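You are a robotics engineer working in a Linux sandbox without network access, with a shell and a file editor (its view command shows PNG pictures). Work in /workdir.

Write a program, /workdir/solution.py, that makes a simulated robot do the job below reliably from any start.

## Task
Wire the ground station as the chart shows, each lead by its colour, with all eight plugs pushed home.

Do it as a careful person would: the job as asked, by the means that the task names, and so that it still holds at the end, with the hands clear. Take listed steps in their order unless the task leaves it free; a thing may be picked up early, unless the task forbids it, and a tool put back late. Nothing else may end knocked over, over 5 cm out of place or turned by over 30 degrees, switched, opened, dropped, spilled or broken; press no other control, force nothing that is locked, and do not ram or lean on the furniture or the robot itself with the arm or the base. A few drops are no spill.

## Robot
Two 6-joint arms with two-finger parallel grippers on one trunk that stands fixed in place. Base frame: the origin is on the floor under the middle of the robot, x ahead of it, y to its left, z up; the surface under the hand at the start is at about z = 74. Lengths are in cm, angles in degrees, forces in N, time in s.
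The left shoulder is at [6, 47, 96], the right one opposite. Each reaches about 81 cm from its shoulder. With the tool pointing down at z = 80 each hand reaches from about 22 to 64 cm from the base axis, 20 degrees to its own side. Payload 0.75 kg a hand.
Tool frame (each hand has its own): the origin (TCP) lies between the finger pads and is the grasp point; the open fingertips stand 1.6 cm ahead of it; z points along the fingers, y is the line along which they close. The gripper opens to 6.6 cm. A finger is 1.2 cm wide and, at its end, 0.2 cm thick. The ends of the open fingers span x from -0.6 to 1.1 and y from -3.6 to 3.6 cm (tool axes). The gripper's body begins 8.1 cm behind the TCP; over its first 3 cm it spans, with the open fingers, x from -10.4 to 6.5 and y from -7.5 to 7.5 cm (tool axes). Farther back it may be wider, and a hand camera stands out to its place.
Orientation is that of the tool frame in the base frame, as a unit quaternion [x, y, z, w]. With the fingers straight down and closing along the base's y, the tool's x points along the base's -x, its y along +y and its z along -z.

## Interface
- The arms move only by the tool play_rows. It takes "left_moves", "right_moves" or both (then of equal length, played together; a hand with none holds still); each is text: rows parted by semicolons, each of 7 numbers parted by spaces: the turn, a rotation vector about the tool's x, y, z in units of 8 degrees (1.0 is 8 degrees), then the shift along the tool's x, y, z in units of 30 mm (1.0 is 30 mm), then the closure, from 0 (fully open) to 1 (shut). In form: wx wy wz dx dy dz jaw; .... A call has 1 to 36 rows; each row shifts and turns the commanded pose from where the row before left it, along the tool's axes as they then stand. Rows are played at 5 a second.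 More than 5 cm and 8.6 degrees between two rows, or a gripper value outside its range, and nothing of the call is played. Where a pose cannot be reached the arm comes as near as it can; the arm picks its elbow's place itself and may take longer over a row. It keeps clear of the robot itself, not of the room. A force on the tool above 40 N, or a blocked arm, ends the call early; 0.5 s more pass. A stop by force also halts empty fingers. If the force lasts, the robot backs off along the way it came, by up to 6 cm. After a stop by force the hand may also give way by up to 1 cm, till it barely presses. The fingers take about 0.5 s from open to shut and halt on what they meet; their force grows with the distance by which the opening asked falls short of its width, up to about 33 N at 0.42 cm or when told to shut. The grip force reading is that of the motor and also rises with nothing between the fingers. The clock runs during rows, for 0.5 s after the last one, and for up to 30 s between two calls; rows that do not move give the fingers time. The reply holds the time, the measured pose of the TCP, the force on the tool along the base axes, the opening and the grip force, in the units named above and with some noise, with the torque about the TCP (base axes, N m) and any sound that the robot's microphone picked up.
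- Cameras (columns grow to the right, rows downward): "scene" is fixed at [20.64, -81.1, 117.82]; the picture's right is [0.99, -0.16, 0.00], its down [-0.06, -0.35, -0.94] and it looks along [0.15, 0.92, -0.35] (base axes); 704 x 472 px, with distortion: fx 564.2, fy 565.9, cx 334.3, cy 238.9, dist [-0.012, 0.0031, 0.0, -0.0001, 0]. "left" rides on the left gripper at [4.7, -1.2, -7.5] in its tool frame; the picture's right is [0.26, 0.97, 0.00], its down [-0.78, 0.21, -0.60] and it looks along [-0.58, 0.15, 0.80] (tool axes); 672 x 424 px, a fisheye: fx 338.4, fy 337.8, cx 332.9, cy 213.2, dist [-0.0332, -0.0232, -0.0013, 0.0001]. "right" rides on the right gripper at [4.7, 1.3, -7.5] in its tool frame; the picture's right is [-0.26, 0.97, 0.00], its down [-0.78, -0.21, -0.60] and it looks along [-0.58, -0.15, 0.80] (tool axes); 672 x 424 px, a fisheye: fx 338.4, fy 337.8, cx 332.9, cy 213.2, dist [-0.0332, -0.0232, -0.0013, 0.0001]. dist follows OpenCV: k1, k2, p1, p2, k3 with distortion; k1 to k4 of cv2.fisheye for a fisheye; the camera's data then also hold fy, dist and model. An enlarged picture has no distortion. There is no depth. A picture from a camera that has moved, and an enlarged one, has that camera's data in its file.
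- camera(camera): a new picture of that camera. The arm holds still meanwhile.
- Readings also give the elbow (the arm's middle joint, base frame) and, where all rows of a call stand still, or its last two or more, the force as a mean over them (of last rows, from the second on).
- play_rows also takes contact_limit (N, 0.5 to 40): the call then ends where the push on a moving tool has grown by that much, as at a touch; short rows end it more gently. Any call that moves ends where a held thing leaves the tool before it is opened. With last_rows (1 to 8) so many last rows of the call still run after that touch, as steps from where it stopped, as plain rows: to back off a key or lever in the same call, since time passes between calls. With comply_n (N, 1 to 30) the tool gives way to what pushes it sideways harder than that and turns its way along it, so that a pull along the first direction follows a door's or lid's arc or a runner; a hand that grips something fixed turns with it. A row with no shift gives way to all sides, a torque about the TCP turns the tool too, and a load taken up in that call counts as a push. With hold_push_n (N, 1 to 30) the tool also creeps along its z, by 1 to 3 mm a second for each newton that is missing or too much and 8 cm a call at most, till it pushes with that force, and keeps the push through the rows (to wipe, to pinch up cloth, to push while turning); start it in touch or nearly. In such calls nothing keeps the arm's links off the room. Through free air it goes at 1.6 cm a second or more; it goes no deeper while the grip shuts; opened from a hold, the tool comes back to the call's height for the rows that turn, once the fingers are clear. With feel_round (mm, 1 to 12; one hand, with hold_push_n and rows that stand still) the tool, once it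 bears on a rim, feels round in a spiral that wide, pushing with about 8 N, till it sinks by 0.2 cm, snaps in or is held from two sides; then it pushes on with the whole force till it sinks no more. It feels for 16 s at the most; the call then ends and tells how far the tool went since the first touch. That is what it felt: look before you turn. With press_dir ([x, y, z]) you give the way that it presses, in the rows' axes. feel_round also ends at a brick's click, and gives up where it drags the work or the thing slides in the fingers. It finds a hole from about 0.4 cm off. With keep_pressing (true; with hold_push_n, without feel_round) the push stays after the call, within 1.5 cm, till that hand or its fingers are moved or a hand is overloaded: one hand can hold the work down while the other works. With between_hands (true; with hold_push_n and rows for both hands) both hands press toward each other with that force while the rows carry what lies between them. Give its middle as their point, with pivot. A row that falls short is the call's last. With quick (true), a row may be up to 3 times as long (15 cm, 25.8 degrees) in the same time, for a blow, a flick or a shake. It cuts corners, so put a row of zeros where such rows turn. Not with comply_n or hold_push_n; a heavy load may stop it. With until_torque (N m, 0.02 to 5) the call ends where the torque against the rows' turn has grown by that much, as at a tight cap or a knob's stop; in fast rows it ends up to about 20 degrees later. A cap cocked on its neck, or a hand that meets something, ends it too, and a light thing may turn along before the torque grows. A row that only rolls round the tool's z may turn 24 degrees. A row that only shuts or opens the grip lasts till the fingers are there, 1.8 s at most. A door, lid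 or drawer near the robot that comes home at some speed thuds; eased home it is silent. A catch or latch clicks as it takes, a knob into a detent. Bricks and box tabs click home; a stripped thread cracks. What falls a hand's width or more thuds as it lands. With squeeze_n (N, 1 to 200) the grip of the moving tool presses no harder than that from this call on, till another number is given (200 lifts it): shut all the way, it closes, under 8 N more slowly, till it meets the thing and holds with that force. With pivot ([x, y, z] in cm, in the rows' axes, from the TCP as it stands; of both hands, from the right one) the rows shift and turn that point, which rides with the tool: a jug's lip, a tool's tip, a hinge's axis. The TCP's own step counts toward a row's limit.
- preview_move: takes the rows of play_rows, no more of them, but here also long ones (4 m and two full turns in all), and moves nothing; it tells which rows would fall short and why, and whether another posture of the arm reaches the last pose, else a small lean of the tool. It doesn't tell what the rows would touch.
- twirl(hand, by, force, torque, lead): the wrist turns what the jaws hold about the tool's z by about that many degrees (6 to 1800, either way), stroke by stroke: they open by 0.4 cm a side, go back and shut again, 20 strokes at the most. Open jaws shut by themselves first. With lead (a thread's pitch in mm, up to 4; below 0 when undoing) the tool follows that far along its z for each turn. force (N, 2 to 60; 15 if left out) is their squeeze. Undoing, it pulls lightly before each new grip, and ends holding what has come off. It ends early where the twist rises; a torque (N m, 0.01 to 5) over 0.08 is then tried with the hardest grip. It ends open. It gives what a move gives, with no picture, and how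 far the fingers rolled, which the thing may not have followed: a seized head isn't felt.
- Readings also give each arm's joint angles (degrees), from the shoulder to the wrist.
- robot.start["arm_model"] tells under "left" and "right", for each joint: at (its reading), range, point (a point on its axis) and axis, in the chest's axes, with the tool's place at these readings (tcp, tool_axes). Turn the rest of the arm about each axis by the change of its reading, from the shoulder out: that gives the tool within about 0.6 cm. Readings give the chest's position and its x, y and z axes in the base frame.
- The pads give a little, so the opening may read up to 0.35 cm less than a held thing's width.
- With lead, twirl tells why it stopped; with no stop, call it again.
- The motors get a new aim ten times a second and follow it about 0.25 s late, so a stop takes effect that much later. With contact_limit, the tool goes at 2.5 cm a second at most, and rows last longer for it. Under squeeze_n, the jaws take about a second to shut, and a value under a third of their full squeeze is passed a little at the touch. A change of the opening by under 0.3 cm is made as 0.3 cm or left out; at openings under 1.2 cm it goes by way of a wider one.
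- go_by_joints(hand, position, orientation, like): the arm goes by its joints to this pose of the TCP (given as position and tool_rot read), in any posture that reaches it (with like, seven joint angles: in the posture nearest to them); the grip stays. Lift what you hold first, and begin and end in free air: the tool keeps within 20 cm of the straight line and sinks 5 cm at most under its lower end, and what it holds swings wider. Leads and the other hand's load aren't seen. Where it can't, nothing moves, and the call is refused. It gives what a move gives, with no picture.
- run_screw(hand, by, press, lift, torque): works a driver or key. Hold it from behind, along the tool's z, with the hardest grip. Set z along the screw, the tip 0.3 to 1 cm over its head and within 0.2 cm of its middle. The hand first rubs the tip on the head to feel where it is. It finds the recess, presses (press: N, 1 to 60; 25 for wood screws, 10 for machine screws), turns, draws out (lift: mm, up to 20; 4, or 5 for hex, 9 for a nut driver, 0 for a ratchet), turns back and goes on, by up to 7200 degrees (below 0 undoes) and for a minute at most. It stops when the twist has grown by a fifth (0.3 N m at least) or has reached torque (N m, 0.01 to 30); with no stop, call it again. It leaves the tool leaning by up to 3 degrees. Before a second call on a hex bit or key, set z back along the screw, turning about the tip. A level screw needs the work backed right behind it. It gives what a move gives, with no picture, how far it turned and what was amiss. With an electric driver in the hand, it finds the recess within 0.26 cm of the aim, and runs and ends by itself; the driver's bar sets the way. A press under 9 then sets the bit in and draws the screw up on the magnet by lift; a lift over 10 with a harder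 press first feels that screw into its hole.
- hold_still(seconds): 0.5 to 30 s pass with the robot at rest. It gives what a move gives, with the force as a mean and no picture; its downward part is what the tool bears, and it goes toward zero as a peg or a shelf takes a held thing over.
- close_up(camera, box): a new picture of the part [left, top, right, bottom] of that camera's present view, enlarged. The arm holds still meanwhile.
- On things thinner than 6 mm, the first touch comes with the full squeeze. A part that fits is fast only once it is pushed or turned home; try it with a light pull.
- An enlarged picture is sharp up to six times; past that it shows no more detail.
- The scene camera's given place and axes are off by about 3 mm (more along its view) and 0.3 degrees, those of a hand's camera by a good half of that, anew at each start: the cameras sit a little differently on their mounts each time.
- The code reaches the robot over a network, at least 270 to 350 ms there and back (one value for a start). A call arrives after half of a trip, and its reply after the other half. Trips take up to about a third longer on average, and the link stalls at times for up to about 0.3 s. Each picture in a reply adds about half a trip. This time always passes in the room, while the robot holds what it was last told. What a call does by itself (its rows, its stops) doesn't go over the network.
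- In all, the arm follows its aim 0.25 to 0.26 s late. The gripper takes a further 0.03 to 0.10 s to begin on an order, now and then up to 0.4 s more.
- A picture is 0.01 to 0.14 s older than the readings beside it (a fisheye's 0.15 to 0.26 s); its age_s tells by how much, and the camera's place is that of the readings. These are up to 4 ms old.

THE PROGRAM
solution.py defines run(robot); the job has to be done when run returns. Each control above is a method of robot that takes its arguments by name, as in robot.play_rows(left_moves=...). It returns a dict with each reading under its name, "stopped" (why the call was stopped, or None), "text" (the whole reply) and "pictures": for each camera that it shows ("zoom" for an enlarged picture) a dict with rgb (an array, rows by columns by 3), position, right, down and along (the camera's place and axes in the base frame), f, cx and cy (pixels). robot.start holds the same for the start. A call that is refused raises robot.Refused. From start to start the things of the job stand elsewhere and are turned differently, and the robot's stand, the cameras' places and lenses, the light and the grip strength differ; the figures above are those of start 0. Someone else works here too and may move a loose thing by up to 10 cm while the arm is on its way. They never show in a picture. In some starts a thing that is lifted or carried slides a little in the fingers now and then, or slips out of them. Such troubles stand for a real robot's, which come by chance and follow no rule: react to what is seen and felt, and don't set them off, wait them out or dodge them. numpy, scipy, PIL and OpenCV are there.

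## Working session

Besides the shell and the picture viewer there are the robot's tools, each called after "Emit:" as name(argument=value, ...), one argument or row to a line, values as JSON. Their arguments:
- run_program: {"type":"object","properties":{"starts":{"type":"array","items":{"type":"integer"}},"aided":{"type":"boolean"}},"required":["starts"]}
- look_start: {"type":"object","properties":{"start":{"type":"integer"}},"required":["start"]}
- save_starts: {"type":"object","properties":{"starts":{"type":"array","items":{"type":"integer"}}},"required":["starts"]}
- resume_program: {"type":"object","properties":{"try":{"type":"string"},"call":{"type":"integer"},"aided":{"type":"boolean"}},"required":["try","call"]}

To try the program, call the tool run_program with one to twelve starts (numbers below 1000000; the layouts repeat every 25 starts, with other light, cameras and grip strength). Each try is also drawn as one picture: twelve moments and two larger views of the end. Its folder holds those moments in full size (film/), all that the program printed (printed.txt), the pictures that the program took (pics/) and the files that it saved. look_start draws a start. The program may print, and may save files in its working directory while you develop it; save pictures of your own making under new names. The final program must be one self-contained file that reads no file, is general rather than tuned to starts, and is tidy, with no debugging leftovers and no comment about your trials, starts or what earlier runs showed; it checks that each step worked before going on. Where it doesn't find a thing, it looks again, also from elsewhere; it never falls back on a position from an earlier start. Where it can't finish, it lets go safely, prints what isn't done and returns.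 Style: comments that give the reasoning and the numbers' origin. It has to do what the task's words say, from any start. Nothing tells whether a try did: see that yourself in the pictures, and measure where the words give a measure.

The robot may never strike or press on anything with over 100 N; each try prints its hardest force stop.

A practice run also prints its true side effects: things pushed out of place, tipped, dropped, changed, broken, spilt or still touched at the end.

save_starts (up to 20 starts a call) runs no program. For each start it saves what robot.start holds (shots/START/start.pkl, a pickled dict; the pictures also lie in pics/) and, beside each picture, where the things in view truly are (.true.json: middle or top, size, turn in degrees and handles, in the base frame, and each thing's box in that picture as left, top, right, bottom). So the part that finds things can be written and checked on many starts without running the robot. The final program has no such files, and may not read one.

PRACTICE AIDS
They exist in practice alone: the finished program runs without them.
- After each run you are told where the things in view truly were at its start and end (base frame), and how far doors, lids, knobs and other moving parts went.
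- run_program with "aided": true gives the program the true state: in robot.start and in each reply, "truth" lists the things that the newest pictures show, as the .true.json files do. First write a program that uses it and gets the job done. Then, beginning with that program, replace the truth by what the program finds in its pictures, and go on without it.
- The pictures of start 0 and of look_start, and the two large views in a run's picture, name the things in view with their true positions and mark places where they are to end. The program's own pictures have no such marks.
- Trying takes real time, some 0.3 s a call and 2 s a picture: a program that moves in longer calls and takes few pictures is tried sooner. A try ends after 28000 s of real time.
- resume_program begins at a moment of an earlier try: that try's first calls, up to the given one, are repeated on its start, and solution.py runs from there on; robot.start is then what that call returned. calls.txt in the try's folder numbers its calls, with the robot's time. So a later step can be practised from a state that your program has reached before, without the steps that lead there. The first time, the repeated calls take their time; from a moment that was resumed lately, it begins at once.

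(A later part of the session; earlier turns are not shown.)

```bash
mkdir -p /workdir/dev; cd /workdir; cat > solution.py <<'E'
import numpy as np, pickle, os, json
from scipy.spatial.transform import Rotation as Rot

def pose(r,h):
    return np.array(r[h+'_position'],float), Rot.from_quat(r[h+'_tool_rot'])

def rows_to(p0,R0,p1,R1,jaw,step=2.0,turn=6.0):
    rv=(R0.inv()*R1).as_rotvec()
    n=int(max(1,np.ceil(np.linalg.norm(p1-p0)/step),np.ceil(np.degrees(np.linalg.norm(rv))/turn)))
    out=[]
    for i in range(n):
        R=R0*Rot.from_rotvec(rv*i/n)
        d=R.inv().apply((p1-p0)/n)/3
        w=np.degrees(rv/n)/8
        out.append(' '.join('%.5f'%v for v in [*w,*d,jaw]))
    return out

def orient(yaw,tilt):
    return Rot.from_euler('z',yaw,degrees=True)*Rot.from_euler('y',180-tilt,degrees=True)

def run(robot):
    print(os.getcwd(), os.listdir('.'), os.path.exists('/workdir/dev'))
    s=robot.start
    print(s.keys()); print(s.get('truth'))
    log=[]
    r=s
    for h,tg in [('right',[([36,-14,88],0,20),([40,-14,82],0,30),([42,-6,82],0,30),([42,-20,82],0,30)]),('left',[([36,12,88],0,20),([42,14,82],0,30),([42,6,82],0,30)])]:
        cp,cR=pose(s,h)
        for p,yaw,tilt in tg:
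            p=np.array(p,float);R=orient(yaw,tilt)
            rows=rows_to(cp,cR,p,R,0)
            r=robot.play_rows(**{h+'_moves':';'.join(rows)})
            cp,cR=p,R
            mp,mR=pose(r,h)
            print(h,p,mp-p,np.degrees((mR*R.inv()).as_rotvec()),r['t'],list(r['pictures']))
            print(r['text'])
            r=robot.hold_still(seconds=1)
            mp,mR=pose(r,h)
            print('  held',mp-p,np.degrees((mR*R.inv()).as_rotvec()),r['t'])
            r=robot.camera(camera=h)
            print(r.keys(), r['text'])
            log.append(r)
            r=robot.close_up(camera=h,box=[200,100,460,264])
            print({k:v for k,v in r['pictures']['zoom'].items() if k!='rgb'}, r['pictures']['zoom']['rgb'].shape)
            log.append(r)
        if h=='right':
            rows=rows_to(cp,cR,np.array([32,-25,100.]),orient(0,0),0)
            r=robot.play_rows(**{h+'_moves':';'.join(rows)})
    print(r.get('truth'))
    pickle.dump(log,open('log.pkl','wb'))
E
```

```text
(no output)
```

Emit:
run_program(
  starts=[0],
  aided=true,
)

```text
start 0: the program ran to its end; ended at 38 s after 29 calls; force stops 0; side effects: none; picture: runs/003_start0/film.png
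truly, at the start (base frame, cm): power lead middle [30.9, -4.9, 74.3]; power plug middle [40.1, 2.8, 74.7], turned -68.0 degrees; power plug middle [42.8, -3.8, 74.7], turned -68.0 degrees; power lead middle [34.1, 20.7, 74.3]; power plug middle [45.6, 24.3, 74.7], turned -90.0 degrees; power plug middle [45.5, 17.1, 74.7], turned -90.0 degrees; video lead middle [34.8, -17.4, 74.3]; video plug middle [45.4, -11.1, 74.7], turned -76.0 degrees; video plug middle [47.1, -18.1, 74.7], turned -76.0 degrees; video lead middle [27.2, -22.3, 74.4]; video plug middle [39.5, -22.4, 74.7], turned -107.0 degrees; video plug middle [37.4, -29.3, 74.7], turned -107.0 degrees; propeller carton middle [42.0, 36.0, 74.9], turned -6.0 degrees; wiring chart middle [72.3, 5.7, 87.3], turned -84.0 degrees
truly, at the end (base frame, cm): power lead middle [30.9, -4.9, 74.3]; power plug middle [40.1, 2.8, 74.7], turned -68.0 degrees; power plug middle [42.8, -3.8, 74.7], turned -68.0 degrees; power lead middle [34.1, 20.7, 74.3]; power plug middle [45.6, 24.3, 74.7], turned -90.0 degrees; power plug middle [45.5, 17.1, 74.7], turned -90.0 degrees; video lead middle [34.8, -17.4, 74.3]; video plug middle [45.4, -11.1, 74.7], turned -76.0 degrees; video plug middle [47.1, -18.1, 74.7], turned -76.0 degrees; video lead middle [27.2, -22.3, 74.4]; video plug middle [39.5, -22.4, 74.7], turned -107.0 degrees; video plug middle [37.4, -29.3, 74.7], turned -107.0 degrees; wiring chart middle [72.3, 5.7, 87.3], turned -84.0 degrees; propeller carton middle [42.0, 36.0, 74.9], turned -6.0 degrees; brown pizza-style box right side middle [41.8, 46.4, 74.1], turned to 0.0 degrees (shut 90.0, open 0.0); brown pizza-style box right back ear middle [50.9, 46.5, 74.1], turned to 0.0 degrees (shut 90.0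, open 0.0)
truly, parts that move: brown pizza-style box right front ear turns from 90 (shut) to 0 (open) degrees: -0 at the start, -0 to -0 on the way, -0 at the end; brown pizza-style box right side turns from 90 (shut) to 0 (open) degrees: 0 at the start, 0 to 0 on the way, 0 at the end; brown pizza-style box right back ear turns from 90 (shut) to 0 (open) degrees: 0 at the start, 0 to 0 on the way, 0 at the end
0.158 , -0.4041]), 'f': 787.5, 'cx': 344.3, 'cy': 419.2, 'age_s': 0.199} (672, 672, 3)
[{'name': 'power lead', 'centre': [30.9, -4.9, 74.3], 'corners': [[38.0, 1.9, 74.7], [24.0, -4.3, 74.2], [25.4, -9.9, 74.2], [40.7, -4.7, 74.7]], 'top_z': 74.7}, {'name': 'power plug', 'centre': [40.1, 2.8, 74.7], 'size': [1.4, 1.4, 4.4], 'yaw': -68.0, 'tilt': 90, 'foot_top_z': [74.0, 75.4]}, {'name': 'power plug', 'centre': [42.8, -3.8, 74.7], 'size': [1.4, 1.4, 4.4], 'yaw': -68.0, 'tilt': 90, 'foot_top_z': [74.0, 75.4]}, {'name': 'power lead', 'centre': [34.1, 20.7, 74.3], 'corners': [[43.3, 24.3, 74.7], [27.2, 23.2, 74.2], [27.0, 18.1, 74.2], [43.3, 17.1, 74.7]], 'top_z': 74.7}, {'name': 'power plug', 'centre': [45.6, 24.3, 74.7], 'size': [1.4, 1.4, 4.4], 'yaw': -90.0, 'tilt': 90, 'foot_top_z': [74.0, 75.4]}, {'name': 'power plug', 'centre': [45.5, 17.1, 74.7], 'size': [1.4, 1.4, 4.4], 'yaw': -90.0, 'tilt': 90, 'foot_top_z': [74.0, 75.4]}, {'name': 'video lead', 'centre': [34.8, -17.4, 74.3], 'corners': [[43.0, -11.7, 74.7], [27.9, -16.2, 74.2], [28.4, -21.1, 74.2], [44.6, -18.7, 74.7]], 'top_z': 74.7}, {'name': 'video plug', 'centre': [45.4, -11.1, 74.7], 'size': [1.4, 1.4, 4.8], 'yaw': -76.0, 'tilt': 90, 'foot_top_z': [74.0, 75.4]}, {'name': 'video plug', 'centre': [47.1, -18.1, 74.7], 'size': [1.4, 1.4, 4.8], 'yaw': -76.0, 'tilt': 90, 'foot_top_z': [74.0, 75.4]}, {'name':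 'video lead', 'centre': [27.2, -22.3, 74.4], 'corners': [[21.4, -17.9, 74.4], [19.8, -22.8, 74.2], [35.0, -28.5, 74.7], [37.1, -21.6, 74.7]], 'top_z': 74.7}, {'name': 'video plug', 'centre': [39.5, -22.4, 74.7], 'size': [1.4, 1.4, 4.8], 'yaw': -107.0, 'tilt': 90, 'foot_top_z': [74.0, 75.4]}, {'name': 'video plug', 'centre': [37.4, -29.3, 74.7], 'size': [1.4, 1.4, 4.8], 'yaw': -107.0, 'tilt': 90, 'foot_top_z': [74.0, 75.4]}, {'name': 'wiring chart', 'centre': [72.3, 5.7, 87.3], 'size': [42.0, 19.3, 26.5], 'yaw': -84.0, 'tilt': 0, 'foot_top_z': [74.0, 100.5]}, {'name': 'propeller carton', 'centre': [42.0, 36.0, 74.9], 'size': [13.2, 3.2, 1.8], 'yaw': -6.0, 'tilt': 0, 'foot_top_z': [74.0, 75.8]}, {'name': 'brown pizza-style box right side', 'centre': [41.8, 46.4, 74.1], 'moves': 'turns', 'axis': [-1.0, 0.0, 0.0], 'pivot': [41.8, 48.9, 74.1], 'now': 0.0, 'shut_open': [90.0, 0.0]}, {'name': 'brown pizza-style box right back ear', 'centre': [50.9, 46.5, 74.1], 'handles': [[52.9, 46.9, 74.1]], 'moves': 'turns', 'axis': [0.0, -1.0, 0.0], 'pivot': [48.2, 46.4, 74.1], 'now': 0.0, 'shut_open': [90.0, 0.0]}]
```

```bash
cd /workdir; ls -R runs | head -70; cut -c1-400 runs/003_start0/printed.txt | head -120; cat runs/003_start0/calls.txt | cut -c1-200
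```

```text
runs:
003_start0

runs/003_start0:
calls.txt
film
film.png
log.pkl
pics
printed.txt
solution.py

runs/003_start0/film:
00_0s.png
01_5s.png
02_5s.png
03_12s.png
04_17s.png
05_17s.png
06_23s.png
07_23s.png
08_28s.png
09_35s.png
10_35s.png
11_38s.png

runs/003_start0/pics:
000_left.json
000_left.png
000_right.json
000_right.png
000_scene.json
000_scene.png
003_right.json
003_right.png
004_zoom.json
004_zoom.png
008_right.json
008_right.png
009_zoom.json
009_zoom.png
013_right.json
013_right.png
014_zoom.json
014_zoom.png
018_right.json
018_right.png
019_zoom.json
019_zoom.png
024_left.json
024_left.png
025_zoom.json
025_zoom.png
029_left.json
029_left.png
030_zoom.json
030_zoom.png
034_left.json
034_left.png
035_zoom.json
035_zoom.png
/workdir/runs/003_start0 ['.link', 'solution.py', 'printed.txt', 'pics'] True
dict_keys(['stopped', 'text', 't', 'left_position', 'left_tool_rot', 'left_ft_force', 'left_moment', 'left_width', 'left_grip_force', 'left_joint angles', 'left_elbow', 'right_position', 'right_tool_rot', 'right_ft_force', 'right_moment', 'right_width', 'right_grip_force', 'right_joint angles', 'right_elbow', 'chest position', 'chest axes', 'truth', 'pictures', 'arm_model'])
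[{'name': 'power lead', 'centre': [30.9, -4.9, 74.3], 'corners': [[38.0, 1.9, 74.7], [24.0, -4.3, 74.2], [25.4, -9.9, 74.2], [40.7, -4.7, 74.7]], 'top_z': 74.7}, {'name': 'power plug', 'centre': [40.1, 2.8, 74.7], 'size': [1.4, 1.4, 4.4], 'yaw': -68.0, 'tilt': 90, 'foot_top_z': [74.0, 75.4]}, {'name': 'power plug', 'centre': [42.8, -3.8, 74.7], 'size': [1.4, 1.4, 4.4], 'yaw': -68.0, 'tilt': 90, 'f
right [ 36. -14.  88.] [ 0.38 -0.04  0.59] [ 0.49107359 -0.03586871 -0.14606929] 2.7 []
t: 2.7
left_position: [33.91, 10.1, 103.17]
left_tool_rot: [0.002, 1.0, 0.009, -0.007]
left_ft_force: [-0.5, 0.0, 0.6]
left_moment: [0.04, -0.03, 0.0]
left_width: 6.59
left_grip_force: 0.0
left_joint angles: [52.9, 22.0, 0.0, 65.0, 0.1, 94.2, 52.7]
left_elbow: [16.1, 33.6, 121.59]
right_position: [36.38, -14.04, 88.59]
right_tool_rot: [0.002, 0.985, 0.004, 0.174]
right_ft_force: [1.8, -0.1, 2.3]
right_moment: [-0.05, 0.04, 0.07]
right_width: 6.59
right_grip_force: 0.0
right_joint angles: [54.3, 17.4, 0.0, 103.6, -21.4, 48.6, 67.3]
right_elbow: [14.6, -35.1, 122.79]
right joints allow a turn about the tool's z of: [100.0, -240.0]
chest position: [0.0, -0.0, 95.99]
chest axes: [[1.0, 0.0, 0.0], [0.0, 1.0, 0.0], [0.0, 0.0, 1.0]]
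  held [ 0.39 -0.06  0.44] [ 0.49107359 -0.03586871 -0.14606929] 4.5
dict_keys(['stopped', 'text', 'taken', 'truth', 'pictures']) taken
{'position': array([ 29.33, -12.79,  93.95]), 'right': array([0.2421, 0.9657, 0.0939]), 'down': array([ 0.5236, -0.2115,  0.8252]), 'along': array([ 0.8168, -0.1506, -0.5569]), 'f': 787.5, 'cx': 344.3, 'cy': 419.2, 'age_s': 0.164} (672, 672, 3)
right [ 40. -14.  82.] [-0.04  0.35  0.63] [ 0.38338285 -0.01782723  0.33996526] 7.2 []
t: 7.2
left_position: [33.92, 10.11, 103.17]
left_tool_rot: [0.002, 1.0, 0.009, -0.007]
left_ft_force: [-0.2, 0.1, 0.6]
left_moment: [0.01, 0.03, 0.0]
left_width: 6.59
left_grip_force: 0.2
left_joint angles: [52.9, 22.0, 0.0, 65.0, 0.1, 94.2, 52.7]
left_elbow: [16.1, 33.6, 121.59]
right_position: [39.96, -13.65, 82.63]
right_tool_rot: [-0.002, 0.966, 0.004, 0.259]
right_ft_force: [0.6, 1.0, 2.4]
right_moment: [-0.1, 0.04, 0.05]
right_width: 6.59
right_grip_force: 0.0
right_joint angles: [54.2, 26.6, 0.0, 105.7, -42.4, 36.4, 86.2]
right_elbow: [17.0, -31.81, 120.1]
right joints allow a turn about the tool's z of: [80.0, -260.0]
chest position: [0.0, -0.0, 95.99]
chest axes: [[1.0, 0.0, 0.0], [0.0, 1.0, 0.0], [0.0, 0.0, 1.0]]
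  held [-0.03  0.33  0.56] [ 0.35363583 -0.12846682  0.45052083] 9.0
dict_keys(['stopped', 'text', 'taken', 'truth', 'pictures']) taken
{'position': array([ 32.11, -12.47,  86.75]), 'right': array([0.2148, 0.9676, 0.1324]), 'down': array([ 0.3733, -0.2066,  0.9044]), 'along': array([ 0.9024, -0.1448, -0.4057]), 'f': 787.5, 'cx': 344.3, 'cy': 419.2, 'age_s': 0.181} (672, 672, 3)
right [42. -6. 82.] [ 0.2  -0.41  0.27] [ 0.00795009  0.20362434 -0.47259173] 11.9 []
t: 11.9
left_position: [33.93, 10.11, 103.17]
left_tool_rot: [0.002, 1.0, 0.009, -0.007]
left_ft_force: [0.1, -1.3, -0.2]
left_moment: [-0.01, 0.01, 0.02]
left_width: 6.59
left_grip_force: 0.0
left_joint angles: [52.9, 22.0, 0.0, 65.0, 0.1, 94.2, 52.6]
left_elbow: [16.1, 33.6, 121.59]
right_position: [42.2, -6.41, 82.27]
right_tool_rot: [0.004, 0.966, -0.001, 0.257]
right_ft_force: [-5.0, -7.5, 1.8]
right_moment: [0.05, -0.08, -0.07]
right_width: 6.59
right_grip_force: 0.0
right_joint angles: [57.1, 38.2, 0.0, 84.7, -35.6, 46.0, 80.2]
right_elbow: [18.61, -27.51, 115.9]
right joints allow a turn about the tool's z of: [90.0, -250.0]
chest position: [0.0, -0.0, 95.99]
chest axes: [[1.0, 0.0, 0.0], [0.0, 1.0, 0.0], [0.0, 0.0, 1.0]]
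  held [ 0.24 -0.26  0.35] [-0.19164271 -0.12846767 -0.16993943] 13.7
dict_keys(['stopped', 'text', 'taken', 'truth', 'pictures']) taken
{'position': array([34.35, -4.96, 86.51]), 'right': array([0.2252, 0.9663, 0.1247]), 'down': array([ 0.3705, -0.2033,  0.9063]), 'along': array([ 0.9011, -0.1579, -0.4038]), 'f': 787.5, 'cx': 344.3, 'cy': 419.2, 'age_s': 0.18} (672, 672, 3)
right [ 42. -20.  82.] [ 0.04  0.25 -0.41] [-0.50190533  0.34378066  0.10270736] 17.1 []
t: 17.1
left_position: [33.93, 10.11, 103.17]
left_tool_rot: [0.002, 1.0, 0.009, -0.007]
left_ft_force: [0.3, -0.4, -0.2]
left_moment: [0.0, 0.01, 0.0]
left_width: 6.59
left_grip_force: 0.0
left_joint angles: [52.8, 22.0, 0.0, 65.0, 0.1, 94.2, 52.6]
left_elbow: [16.1, 33.6, 121.59]
right_position: [42.04, -19.75, 81.59]
right_tool_rot: [-0.002, 0.967, -0.004, 0.256]
right_ft_force: [5.5, 6.3, -3.3]
right_moment: [-0.12, 0.04, 0.0]
right_width: 6.59
right_grip_force: 0.0
right_joint angles: [46.3, 23.8, 0.0, 113.6, -46.7, 29.8, 84.6]
right_elbow: [18.1, -34.31, 121.01]
right joints allow a turn about the tool's z of: [90.0, -260.0]
chest position: [0.0, -0.0, 95.99]
chest axes: [[1.0, 0.0, 0.0], [0.0, 1.0, 0.0], [0.0, 0.0, 1.0]]
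  held [-0.03  0.2  -0.39] [-0.5315535   0.34378009  0.21335881] 19.0
dict_keys(['stopped', 'text', 'taken', 'truth', 'pictures']) taken
{'position': array([ 34.14, -18.54,  85.87]), 'right': array([0.2196, 0.9685, 0.1174]), 'down': array([ 0.3795, -0.1956,  0.9043]), 'along': array([ 0.8988, -0.154 , -0.4105]), 'f': 787.5, 'cx': 344.3, 'cy': 419.2, 'age_s': 0.166} (672, 672, 3)
left [36. 12. 88.] [ 0.33 -0.07  0.7 ] [-0.75649582 -0.03586833  0.33192205] 25.5 []
t: 25.5
left_position: [36.33, 11.93, 88.7]
left_tool_rot: [-0.004, 0.985, -0.006, 0.174]
left_ft_force: [1.5, -0.5, 3.3]
left_moment: [0.07, 0.08, -0.05]
left_width: 6.59
left_grip_force: 0.0
left_joint angles: [56.0, 20.1, 0.0, 99.3, -21.2, 50.7, 68.6]
left_elbow: [14.91, 33.79, 122.11]
right_position: [31.84, -24.96, 99.55]
right_tool_rot: [0.001, 1.0, -0.005, -0.005]
right_ft_force: [-0.3, 0.7, -3.9]
right_moment: [-0.02, -0.1, -0.09]
right_width: 6.59
right_grip_force: 0.1
right_joint angles: [40.4, -1.8, 0.0, 104.7, 0.1, 78.0, 40.5]
right_elbow: [9.81, -43.81, 126.21]
left joints allow a turn about the tool's z of: [240.0, -100.0]
chest position: [0.0, -0.0, 95.99]
chest axes: [[1.0, 0.0, 0.0], [0.0, 1.0, 0.0], [0.0, 0.0, 1.0]]
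1 2.7 s play_rows
2 4.5 s hold_still
3 4.9 s camera
4 5.4 s close_up
5 7.2 s play_rows
6 9.0 s hold_still
7 9.3 s camera
8 9.8 s close_up
9 11.9 s play_rows
10 13.7 s hold_still
11 14.2 s camera
12 14.7 s close_up
13 17.1 s play_rows
14 19.0 s hold_still
15 19.4 s camera
16 19.9 s close_up
17 23.1 s play_rows
18 25.5 s play_rows
19 27.4 s hold_still
20 27.7 s camera
21 28.2 s close_up
22 30.2 s play_rows
23 32.1 s hold_still
24 32.4 s camera
25 32.9 s close_up
26 34.8 s play_rows
27 36.6 s hold_still
28 36.9 s camera
29 37.4 s close_up
```

View /workdir/runs/003_start0/film.png

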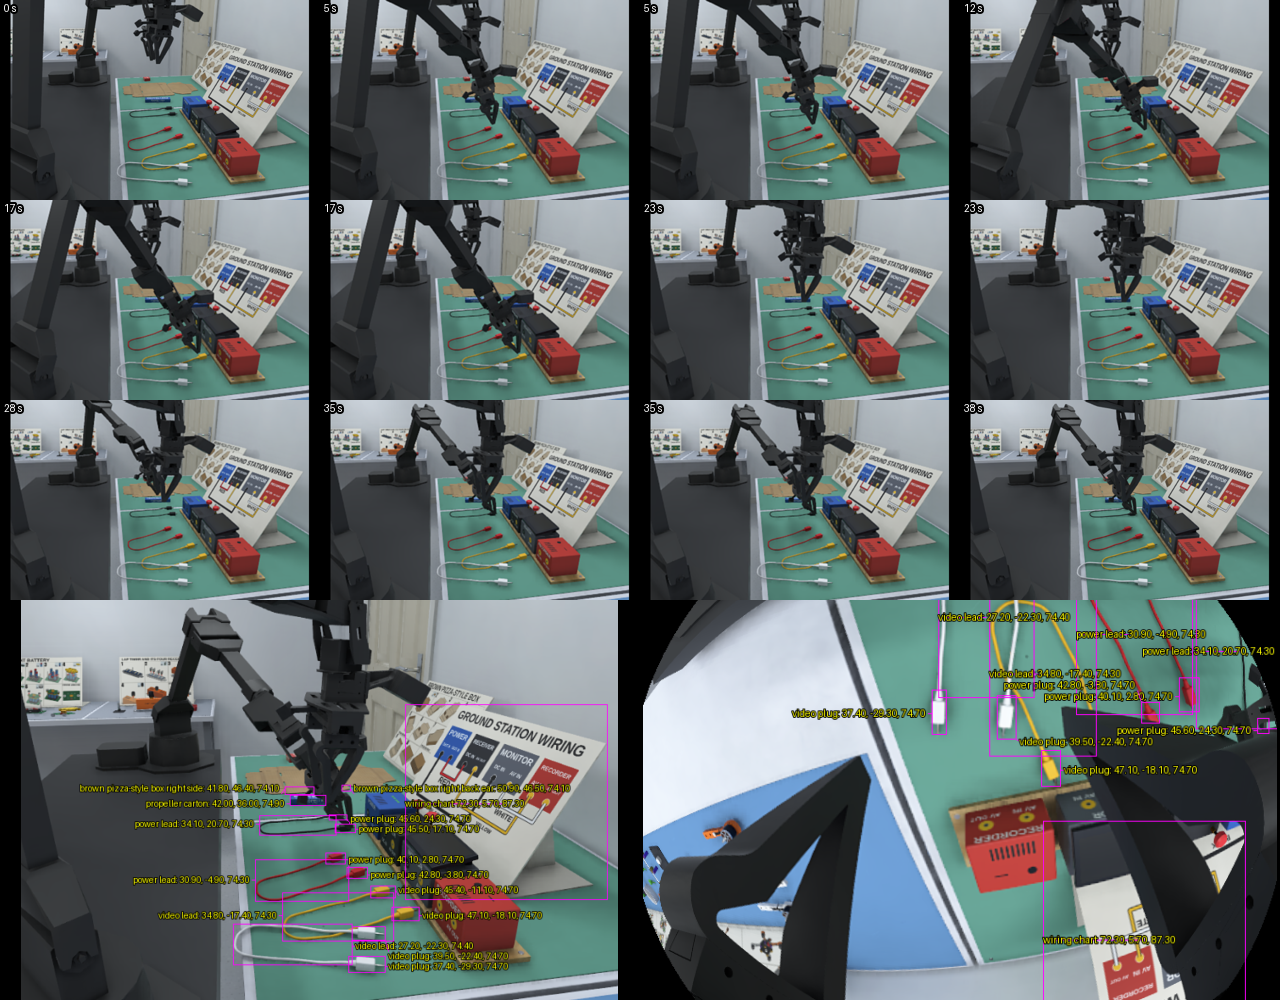

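```bash
cd /workdir; python3 -c "
import cv2,numpy as np
d='runs/003_start0/pics/'
ims=[cv2.imread(d+n+'.png')[::-1,::-1] for n in ['003_right','008_right','013_right','018_right','029_left','034_left']]
cv2.imwrite('pics/a.png',np.vstack([np.hstack(ims[0:2]),np.hstack(ims[2:4]),np.hstack(ims[4:6])]))
ims=[cv2.imread(d+n+'.png')[::-1,::-1] for n in ['009_zoom','014_zoom','019_zoom','030_zoom']]
cv2.imwrite('pics/b.png',np.vstack([np.hstack(ims[0:2]),np.hstack(ims[2:4])]))
"; cat runs/003_start0/pics/008_right.json runs/003_start0/pics/009_zoom.json
```

```text
{"position": [32.11, -12.47, 86.76], "right": [0.2147, 0.9676, 0.1326], "down": [0.3732, -0.2067, 0.9044], "along": [0.9025, -0.1447, -0.4056], "f": 338.4, "cx": 332.9, "cy": 213.2, "fy": 337.8, "dist": [-0.0332, -0.0232, -0.0013, 0.0001], "model": "fisheye", "age_s": 0.179}{"position": [32.11, -12.47, 86.75], "right": [0.2148, 0.9676, 0.1324], "down": [0.3733, -0.2066, 0.9044], "along": [0.9024, -0.1448, -0.4057], "f": 787.5, "cx": 344.3, "cy": 419.2, "age_s": 0.181}
```

View /workdir/pics/a.png

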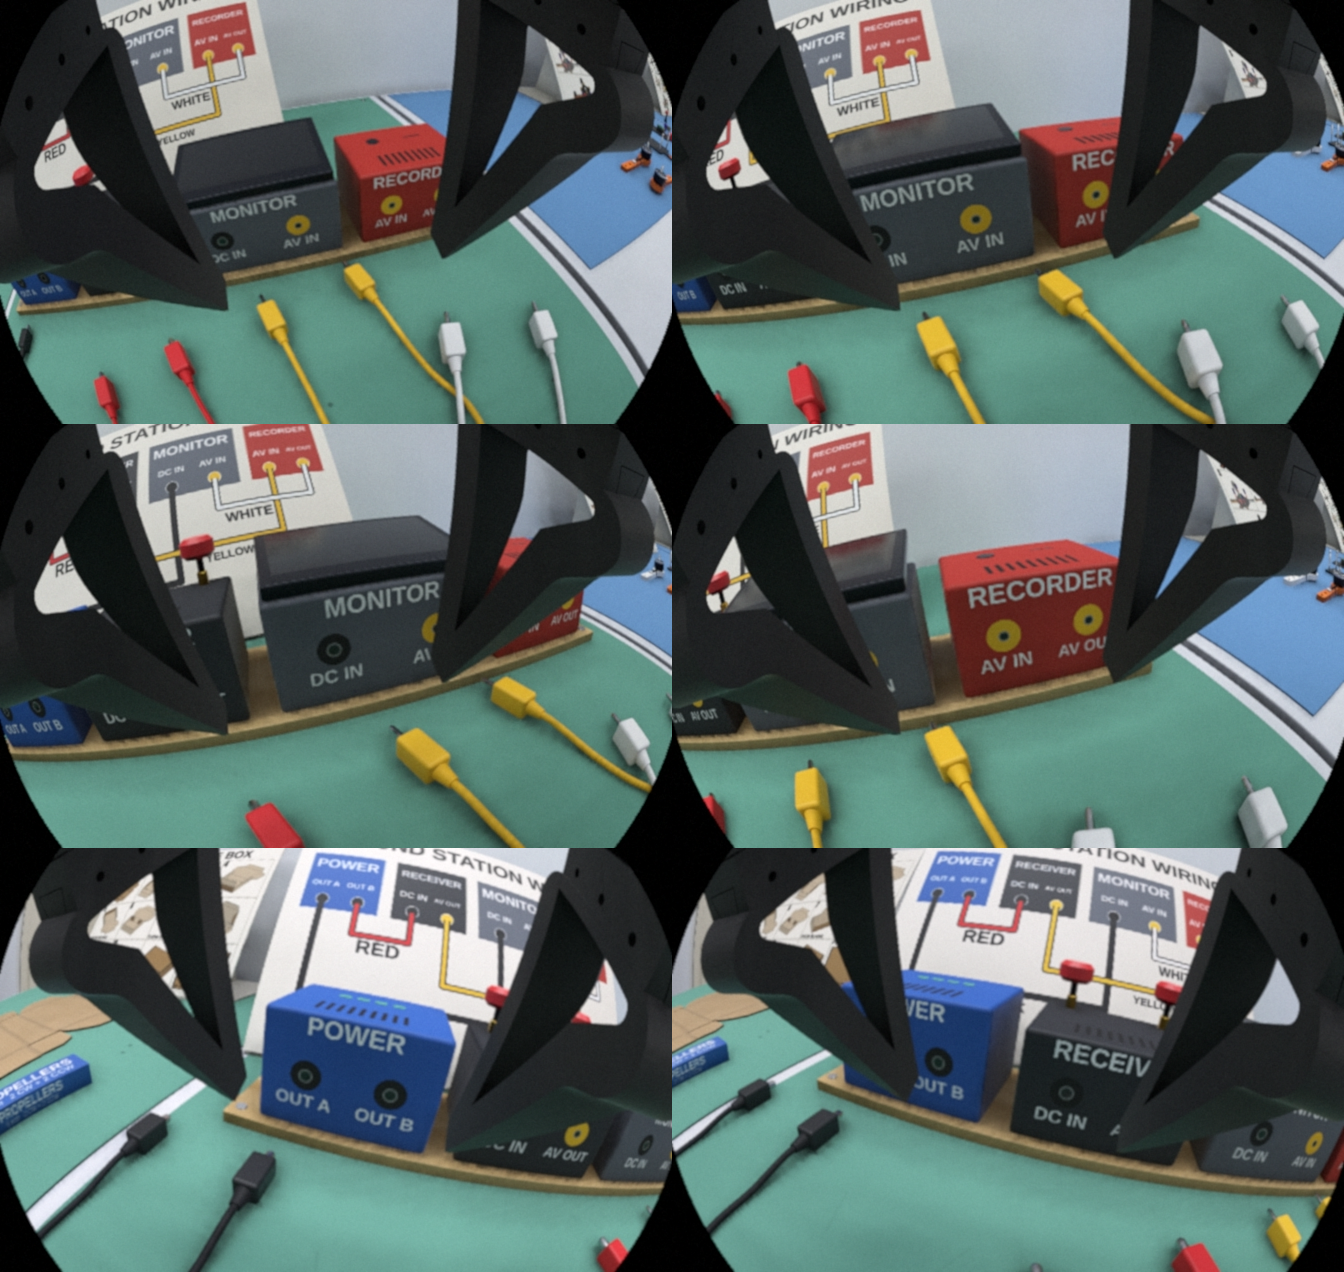

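View /workdir/pics/b.png

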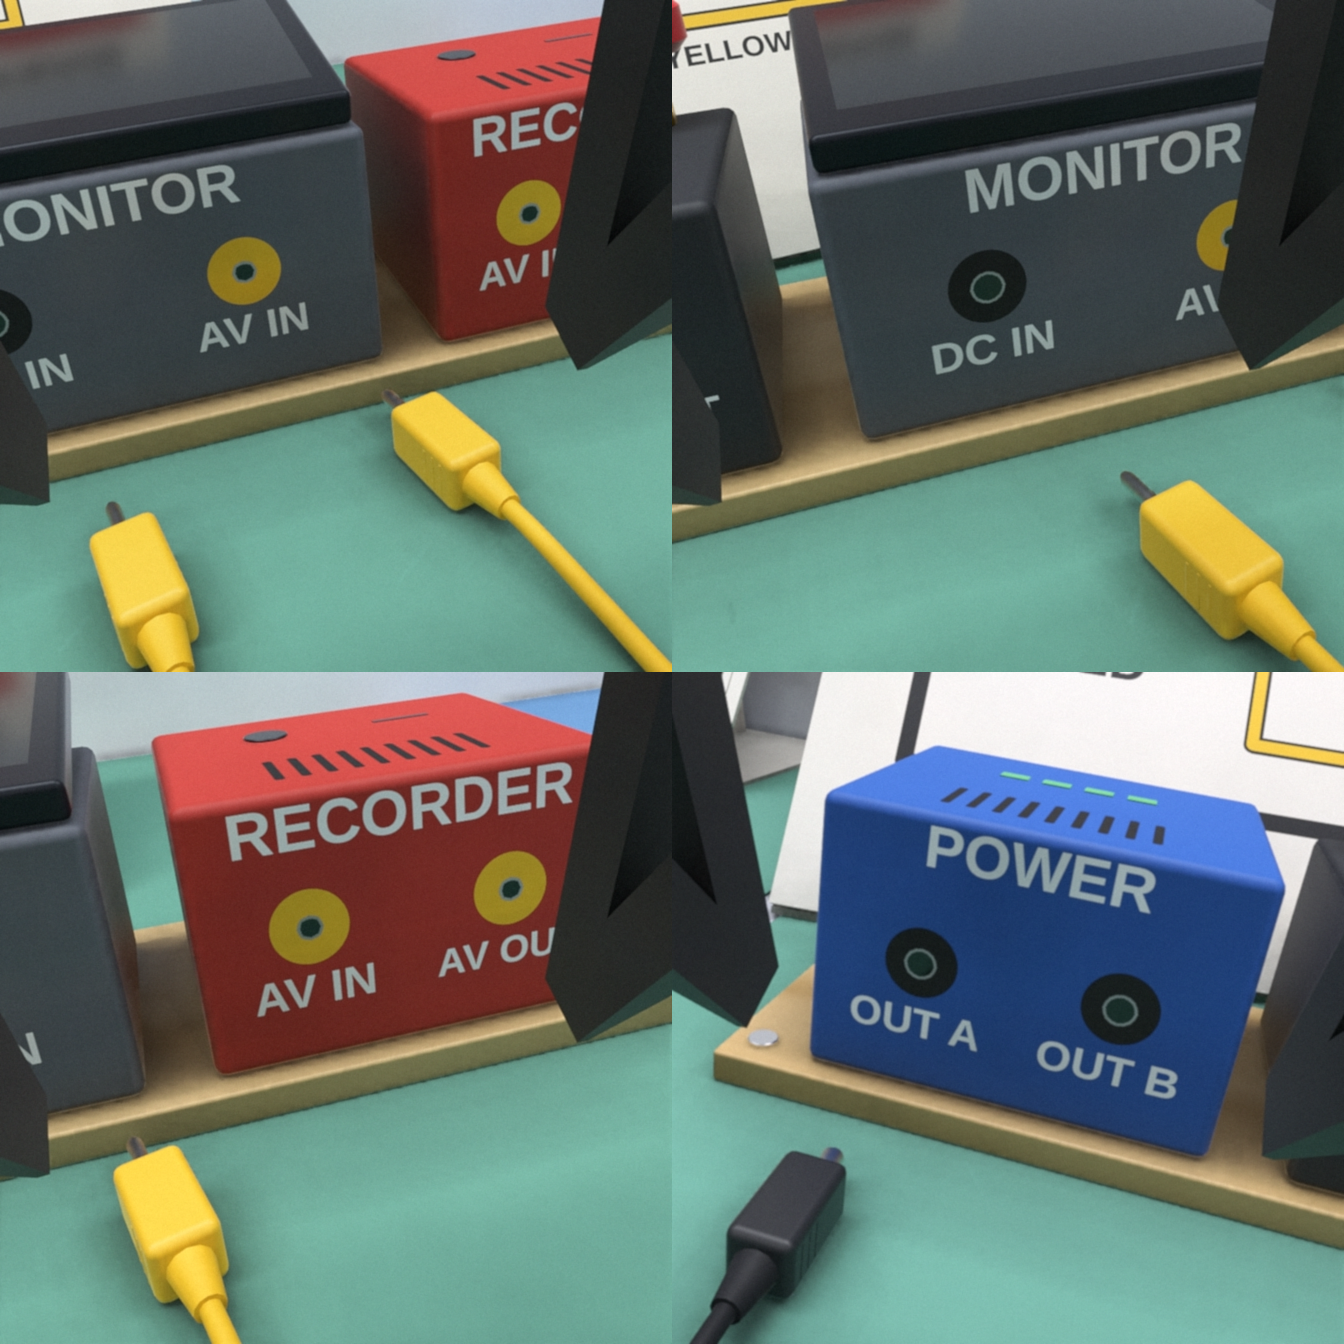

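```bash
cd /workdir; cat > dev/lib0.py <<'E'
import numpy as np, pickle, os, json
from scipy.spatial.transform import Rotation as Rot
np.set_printoptions(precision=2,suppress=True,linewidth=200)
def pose(r,h):
    return np.array(r[h+'_position'],float), Rot.from_quat(r[h+'_tool_rot'])
def rows_to(p0,R0,p1,R1,jaw,step=2.0,turn=6.0):
    rv=(R0.inv()*R1).as_rotvec()
    n=int(max(1,np.ceil(np.linalg.norm(p1-p0)/step),np.ceil(np.degrees(np.linalg.norm(rv))/turn)))
    out=[]
    for i in range(n):
        R=R0*Rot.from_rotvec(rv*i/n)
        d=R.inv().apply((p1-p0)/n)/3
        w=np.degrees(rv/n)/8
        out.append(' '.join('%.5f'%v for v in [*w,*d,jaw]))
    return out
def orient(yaw,tilt):
    return Rot.from_euler('z',yaw,degrees=True)*Rot.from_euler('y',180-tilt,degrees=True)
class Arm:
    def __init__(s,robot,h):
        s.robot=robot;s.h=h;s.r=robot.start;s.p,s.R=pose(s.r,h);s.jaw=1-s.r[h+'_width']/6.6 if s.r[h+'_grip_force']<5 else 1
        s.jaw=min(1,max(0,s.jaw))
    def play(s,rows,**kw):
        s.r=s.robot.play_rows(**{s.h+'_moves':';'.join(rows)},**kw); return s.r
    def go(s,p,R=None,jaw=None,step=2.0,turn=6.0,still=0,**kw):
        p=np.array(p,float); R=s.R if R is None else R
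        if jaw is not None: s.jaw=jaw
        rows=rows_to(s.p,s.R,p,R,s.jaw,step,turn)+['0 0 0 0 0 0 %.4f'%s.jaw]*still
        for i in range(0,len(rows),36):
            s.play(rows[i:i+36],**kw)
            if s.r['stopped']: break
        s.p,s.R=p,R
        if s.r['stopped']:
            print('stopped',s.r['stopped']); s.p,s.R=pose(s.r,s.h)
        return s.r
    def m(s): return pose(s.r,s.h)
    def show(s,tag=''):
        mp,mR=s.m()
        print(tag,s.h,'t',s.r['t'],'pos',mp,'err',mp-s.p,np.degrees((mR*s.R.inv()).as_rotvec()),'F',s.r[s.h+'_ft_force'],'w',s.r[s.h+'_width'],s.r[s.h+'_grip_force'])
E
cat > solution.py <<'E'
import sys; sys.path.insert(0,'/workdir/dev')
from lib0 import *
def run(robot):
    log=[]
    def shot(a,box=None,tag=''):
        r=robot.camera(camera=a.h) if box is None else robot.close_up(camera=a.h,box=box)
        p=list(r['pictures'].values())[0]; p['tag']=tag; p['hand']=a.h; p['read']={k:v for k,v in a.r.items() if k not in('pictures','truth')}
        log.append(p)
    R=Arm(robot,'right');L=Arm(robot,'left')
    L.go([32,28,100])
    for k,y in enumerate([-26,-21,-16,-11,-6,-1,4]):
        R.go([41+(k%2)*2,y,81+(k%3)*1.5],orient((k%3-1)*10+5,30),still=4);R.show()
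        shot(R,[210,70,470,330],'sweep')
    R.go([45,-20,80],orient(5,25),still=4);R.show()
    shot(R,[210,70,470,330],'sweep')
    # small steps
    for ax in (1,2):
        for d in [0.1]*6+[-0.1]*10+[0.1]*4:
            v=np.zeros(3);v[ax]=d
            R.go(R.p+v,still=2);R.show('step')
    for i in range(4):
        R.r=robot.hold_still(seconds=3);R.show('hold')
    R.go(R.p,jaw=0.79,still=4);R.show()
    shot(R,None,'shut');shot(R,[250,100,420,270],'shut')
    R.go([34,-28,95],jaw=0)
    for k,y in enumerate([22,17,12,7,2,-3]):
        L.go([39+(k%2)*2,y,81+(k%3)*1.5],orient((k%3-1)*10+5,30),still=4);L.show()
        shot(L,[200,70,460,330],'sweep')
    pickle.dump(log,open('log.pkl','wb'))
E
```

```text
(no output)
```

Emit:
run_program(
  starts=[0],
)

```text
start 0: the program ran to its end; ended at 128 s after 77 calls; force stops 0; side effects: none; picture: runs/004_start0/film.png
truly, at the start (base frame, cm): power lead middle [30.9, -4.9, 74.3]; power plug middle [40.1, 2.8, 74.7], turned -68.0 degrees; power plug middle [42.8, -3.8, 74.7], turned -68.0 degrees; power lead middle [34.1, 20.7, 74.3]; power plug middle [45.6, 24.3, 74.7], turned -90.0 degrees; power plug middle [45.5, 17.1, 74.7], turned -90.0 degrees; video lead middle [34.8, -17.4, 74.3]; video plug middle [45.4, -11.1, 74.7], turned -76.0 degrees; video plug middle [47.1, -18.1, 74.7], turned -76.0 degrees; video lead middle [27.2, -22.3, 74.4]; video plug middle [39.5, -22.4, 74.7], turned -107.0 degrees; video plug middle [37.4, -29.3, 74.7], turned -107.0 degrees; propeller carton middle [42.0, 36.0, 74.9], turned -6.0 degrees; wiring chart middle [72.3, 5.7, 87.3], turned -84.0 degrees
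truly, at the end (base frame, cm): power lead middle [30.9, -4.9, 74.3]; power plug middle [40.1, 2.8, 74.7], turned -68.0 degrees; power plug middle [42.8, -3.8, 74.7], turned -68.0 degrees; power lead middle [34.1, 20.7, 74.3]; power plug middle [45.6, 24.3, 74.7], turned -90.0 degrees; power plug middle [45.5, 17.1, 74.7], turned -90.0 degrees; video lead middle [34.8, -17.4, 74.3]; video plug middle [45.4, -11.1, 74.7], turned -76.0 degrees; video plug middle [47.1, -18.1, 74.7], turned -76.0 degrees; video lead middle [27.2, -22.3, 74.4]; video plug middle [39.5, -22.4, 74.7], turned -107.0 degrees; video plug middle [37.4, -29.3, 74.7], turned -107.0 degrees; wiring chart middle [72.3, 5.7, 87.3], turned -84.0 degrees; propeller carton middle [42.0, 36.0, 74.9], turned -6.0 degrees
truly, parts that move: brown pizza-style box right front ear turns from 90 (shut) to 0 (open) degrees: -0 at the start, -0 to -0 on the way, -0 at the end; brown pizza-style box right side turns from 90 (shut) to 0 (open) degrees: 0 at the start, 0 to 0 on the way, 0 at the end; brown pizza-style box right back ear turns from 90 (shut) to 0 (open) degrees: 0 at the start, 0 to 0 on the way, 0 at the end
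 79.9 ] err [-0.06 -0.01 -0.3 ] [-0.24  0.37  0.23] F [3.4, 2.2, -1.9] w 6.59 0.1
step right t 74.3 pos [ 44.99 -19.98  79.93] err [-0.01  0.02 -0.17] [-0.09  0.15  0.15] F [2.3, 0.8, -1.1] w 6.59 0.0
step right t 75.8 pos [ 44.99 -19.97  79.93] err [-0.01  0.03 -0.07] [-0.09  0.15  0.15] F [1.3, 1.4, -0.4] w 6.59 0.0
step right t 77.2 pos [ 45.04 -19.93  79.94] err [0.04 0.07 0.04] [0.02 0.13 0.18] F [0.2, -0.1, 1.5] w 6.59 0.0
step right t 78.7 pos [ 45.04 -19.92  79.94] err [0.04 0.08 0.14] [0.02 0.13 0.18] F [0.5, -0.6, 0.5] w 6.59 0.0
step right t 80.2 pos [ 45.08 -19.88  79.96] err [0.08 0.12 0.26] [ 0.14 -0.09  0.2 ] F [-1.8, -2.8, 3.1] w 6.59 0.0
step right t 81.6 pos [ 45.11 -19.84  79.95] err [0.11 0.16 0.35] [ 0.26 -0.2   0.22] F [-1.5, -2.4, 3.2] w 6.59 0.1
step right t 83.1 pos [ 45.11 -19.83  79.95] err [0.11 0.17 0.25] [ 0.26 -0.2   0.22] F [-3.4, -3.1, 2.2] w 6.59 0.1
step right t 84.5 pos [ 45.08 -19.86  79.93] err [0.08 0.14 0.13] [0.16 0.02 0.09] F [-3.1, -2.2, 1.5] w 6.59 0.2
step right t 86.0 pos [ 45.06 -19.86  79.92] err [0.06 0.14 0.02] [ 0.19  0.03 -0.02] F [-1.0, -1.7, 0.1] w 6.59 0.1
step right t 87.4 pos [ 45.   -19.91  79.9 ] err [ 0.    0.09 -0.1 ] [ 0.21  0.16 -0.14] F [0.1, 0.3, -1.4] w 6.59 0.1
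hold right t 91.2 pos [ 45.   -19.9   79.92] err [ 0.    0.1  -0.08] [ 0.21  0.16 -0.14] F [0.6, 0.3, -1.5] w 6.59 0.0
hold right t 95.1 pos [ 45.   -19.89  79.93] err [ 0.    0.11 -0.07] [ 0.21  0.16 -0.14] F [-0.7, 0.8, -0.5] w 6.59 0.2
hold right t 98.9 pos [ 44.99 -19.88  79.94] err [-0.01  0.12 -0.06] [ 0.21  0.16 -0.14] F [0.7, 1.2, -1.8] w 6.59 0.0
hold right t 102.7 pos [ 44.99 -19.88  79.95] err [-0.01  0.12 -0.05] [ 0.21  0.16 -0.14] F [0.0, -0.3, -1.9] w 6.59 0.0
 right t 104.8 pos [ 45.02 -19.91  79.95] err [ 0.02  0.09 -0.05] [-0.07  0.15  0.03] F [-0.9, -0.6, 0.9] w 1.4 0.1
 left t 112.7 pos [39.51 21.92 81.64] err [ 0.51 -0.08  0.64] [-0.72 -0.38  0.54] F [1.3, 0.3, 3.8] w 6.59 0.1
 left t 115.4 pos [41.07 17.16 82.76] err [0.07 0.16 0.26] [-0.29  0.16  0.5 ] F [-4.3, 6.0, 1.0] w 6.59 0.1
 left t 118.2 pos [39.15 12.17 84.23] err [0.15 0.17 0.23] [-0.09 -0.19  0.08] F [-4.0, 8.1, 2.0] w 6.59 0.1
 left t 121.4 pos [40.81  6.89 81.18] err [-0.19 -0.11  0.18] [-0.19  0.18 -0.04] F [-4.0, 7.1, 2.1] w 6.59 0.2
 left t 124.2 pos [39.2   2.16 82.64] err [0.2  0.16 0.14] [ 0.28 -0.18  0.18] F [-5.2, 10.6, 1.8] w 6.59 0.2
 left t 126.9 pos [41.45 -2.81 84.17] err [0.45 0.19 0.17] [0.23 0.08 0.54] F [-8.4, 17.6, 1.7] w 6.59 0.0
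```

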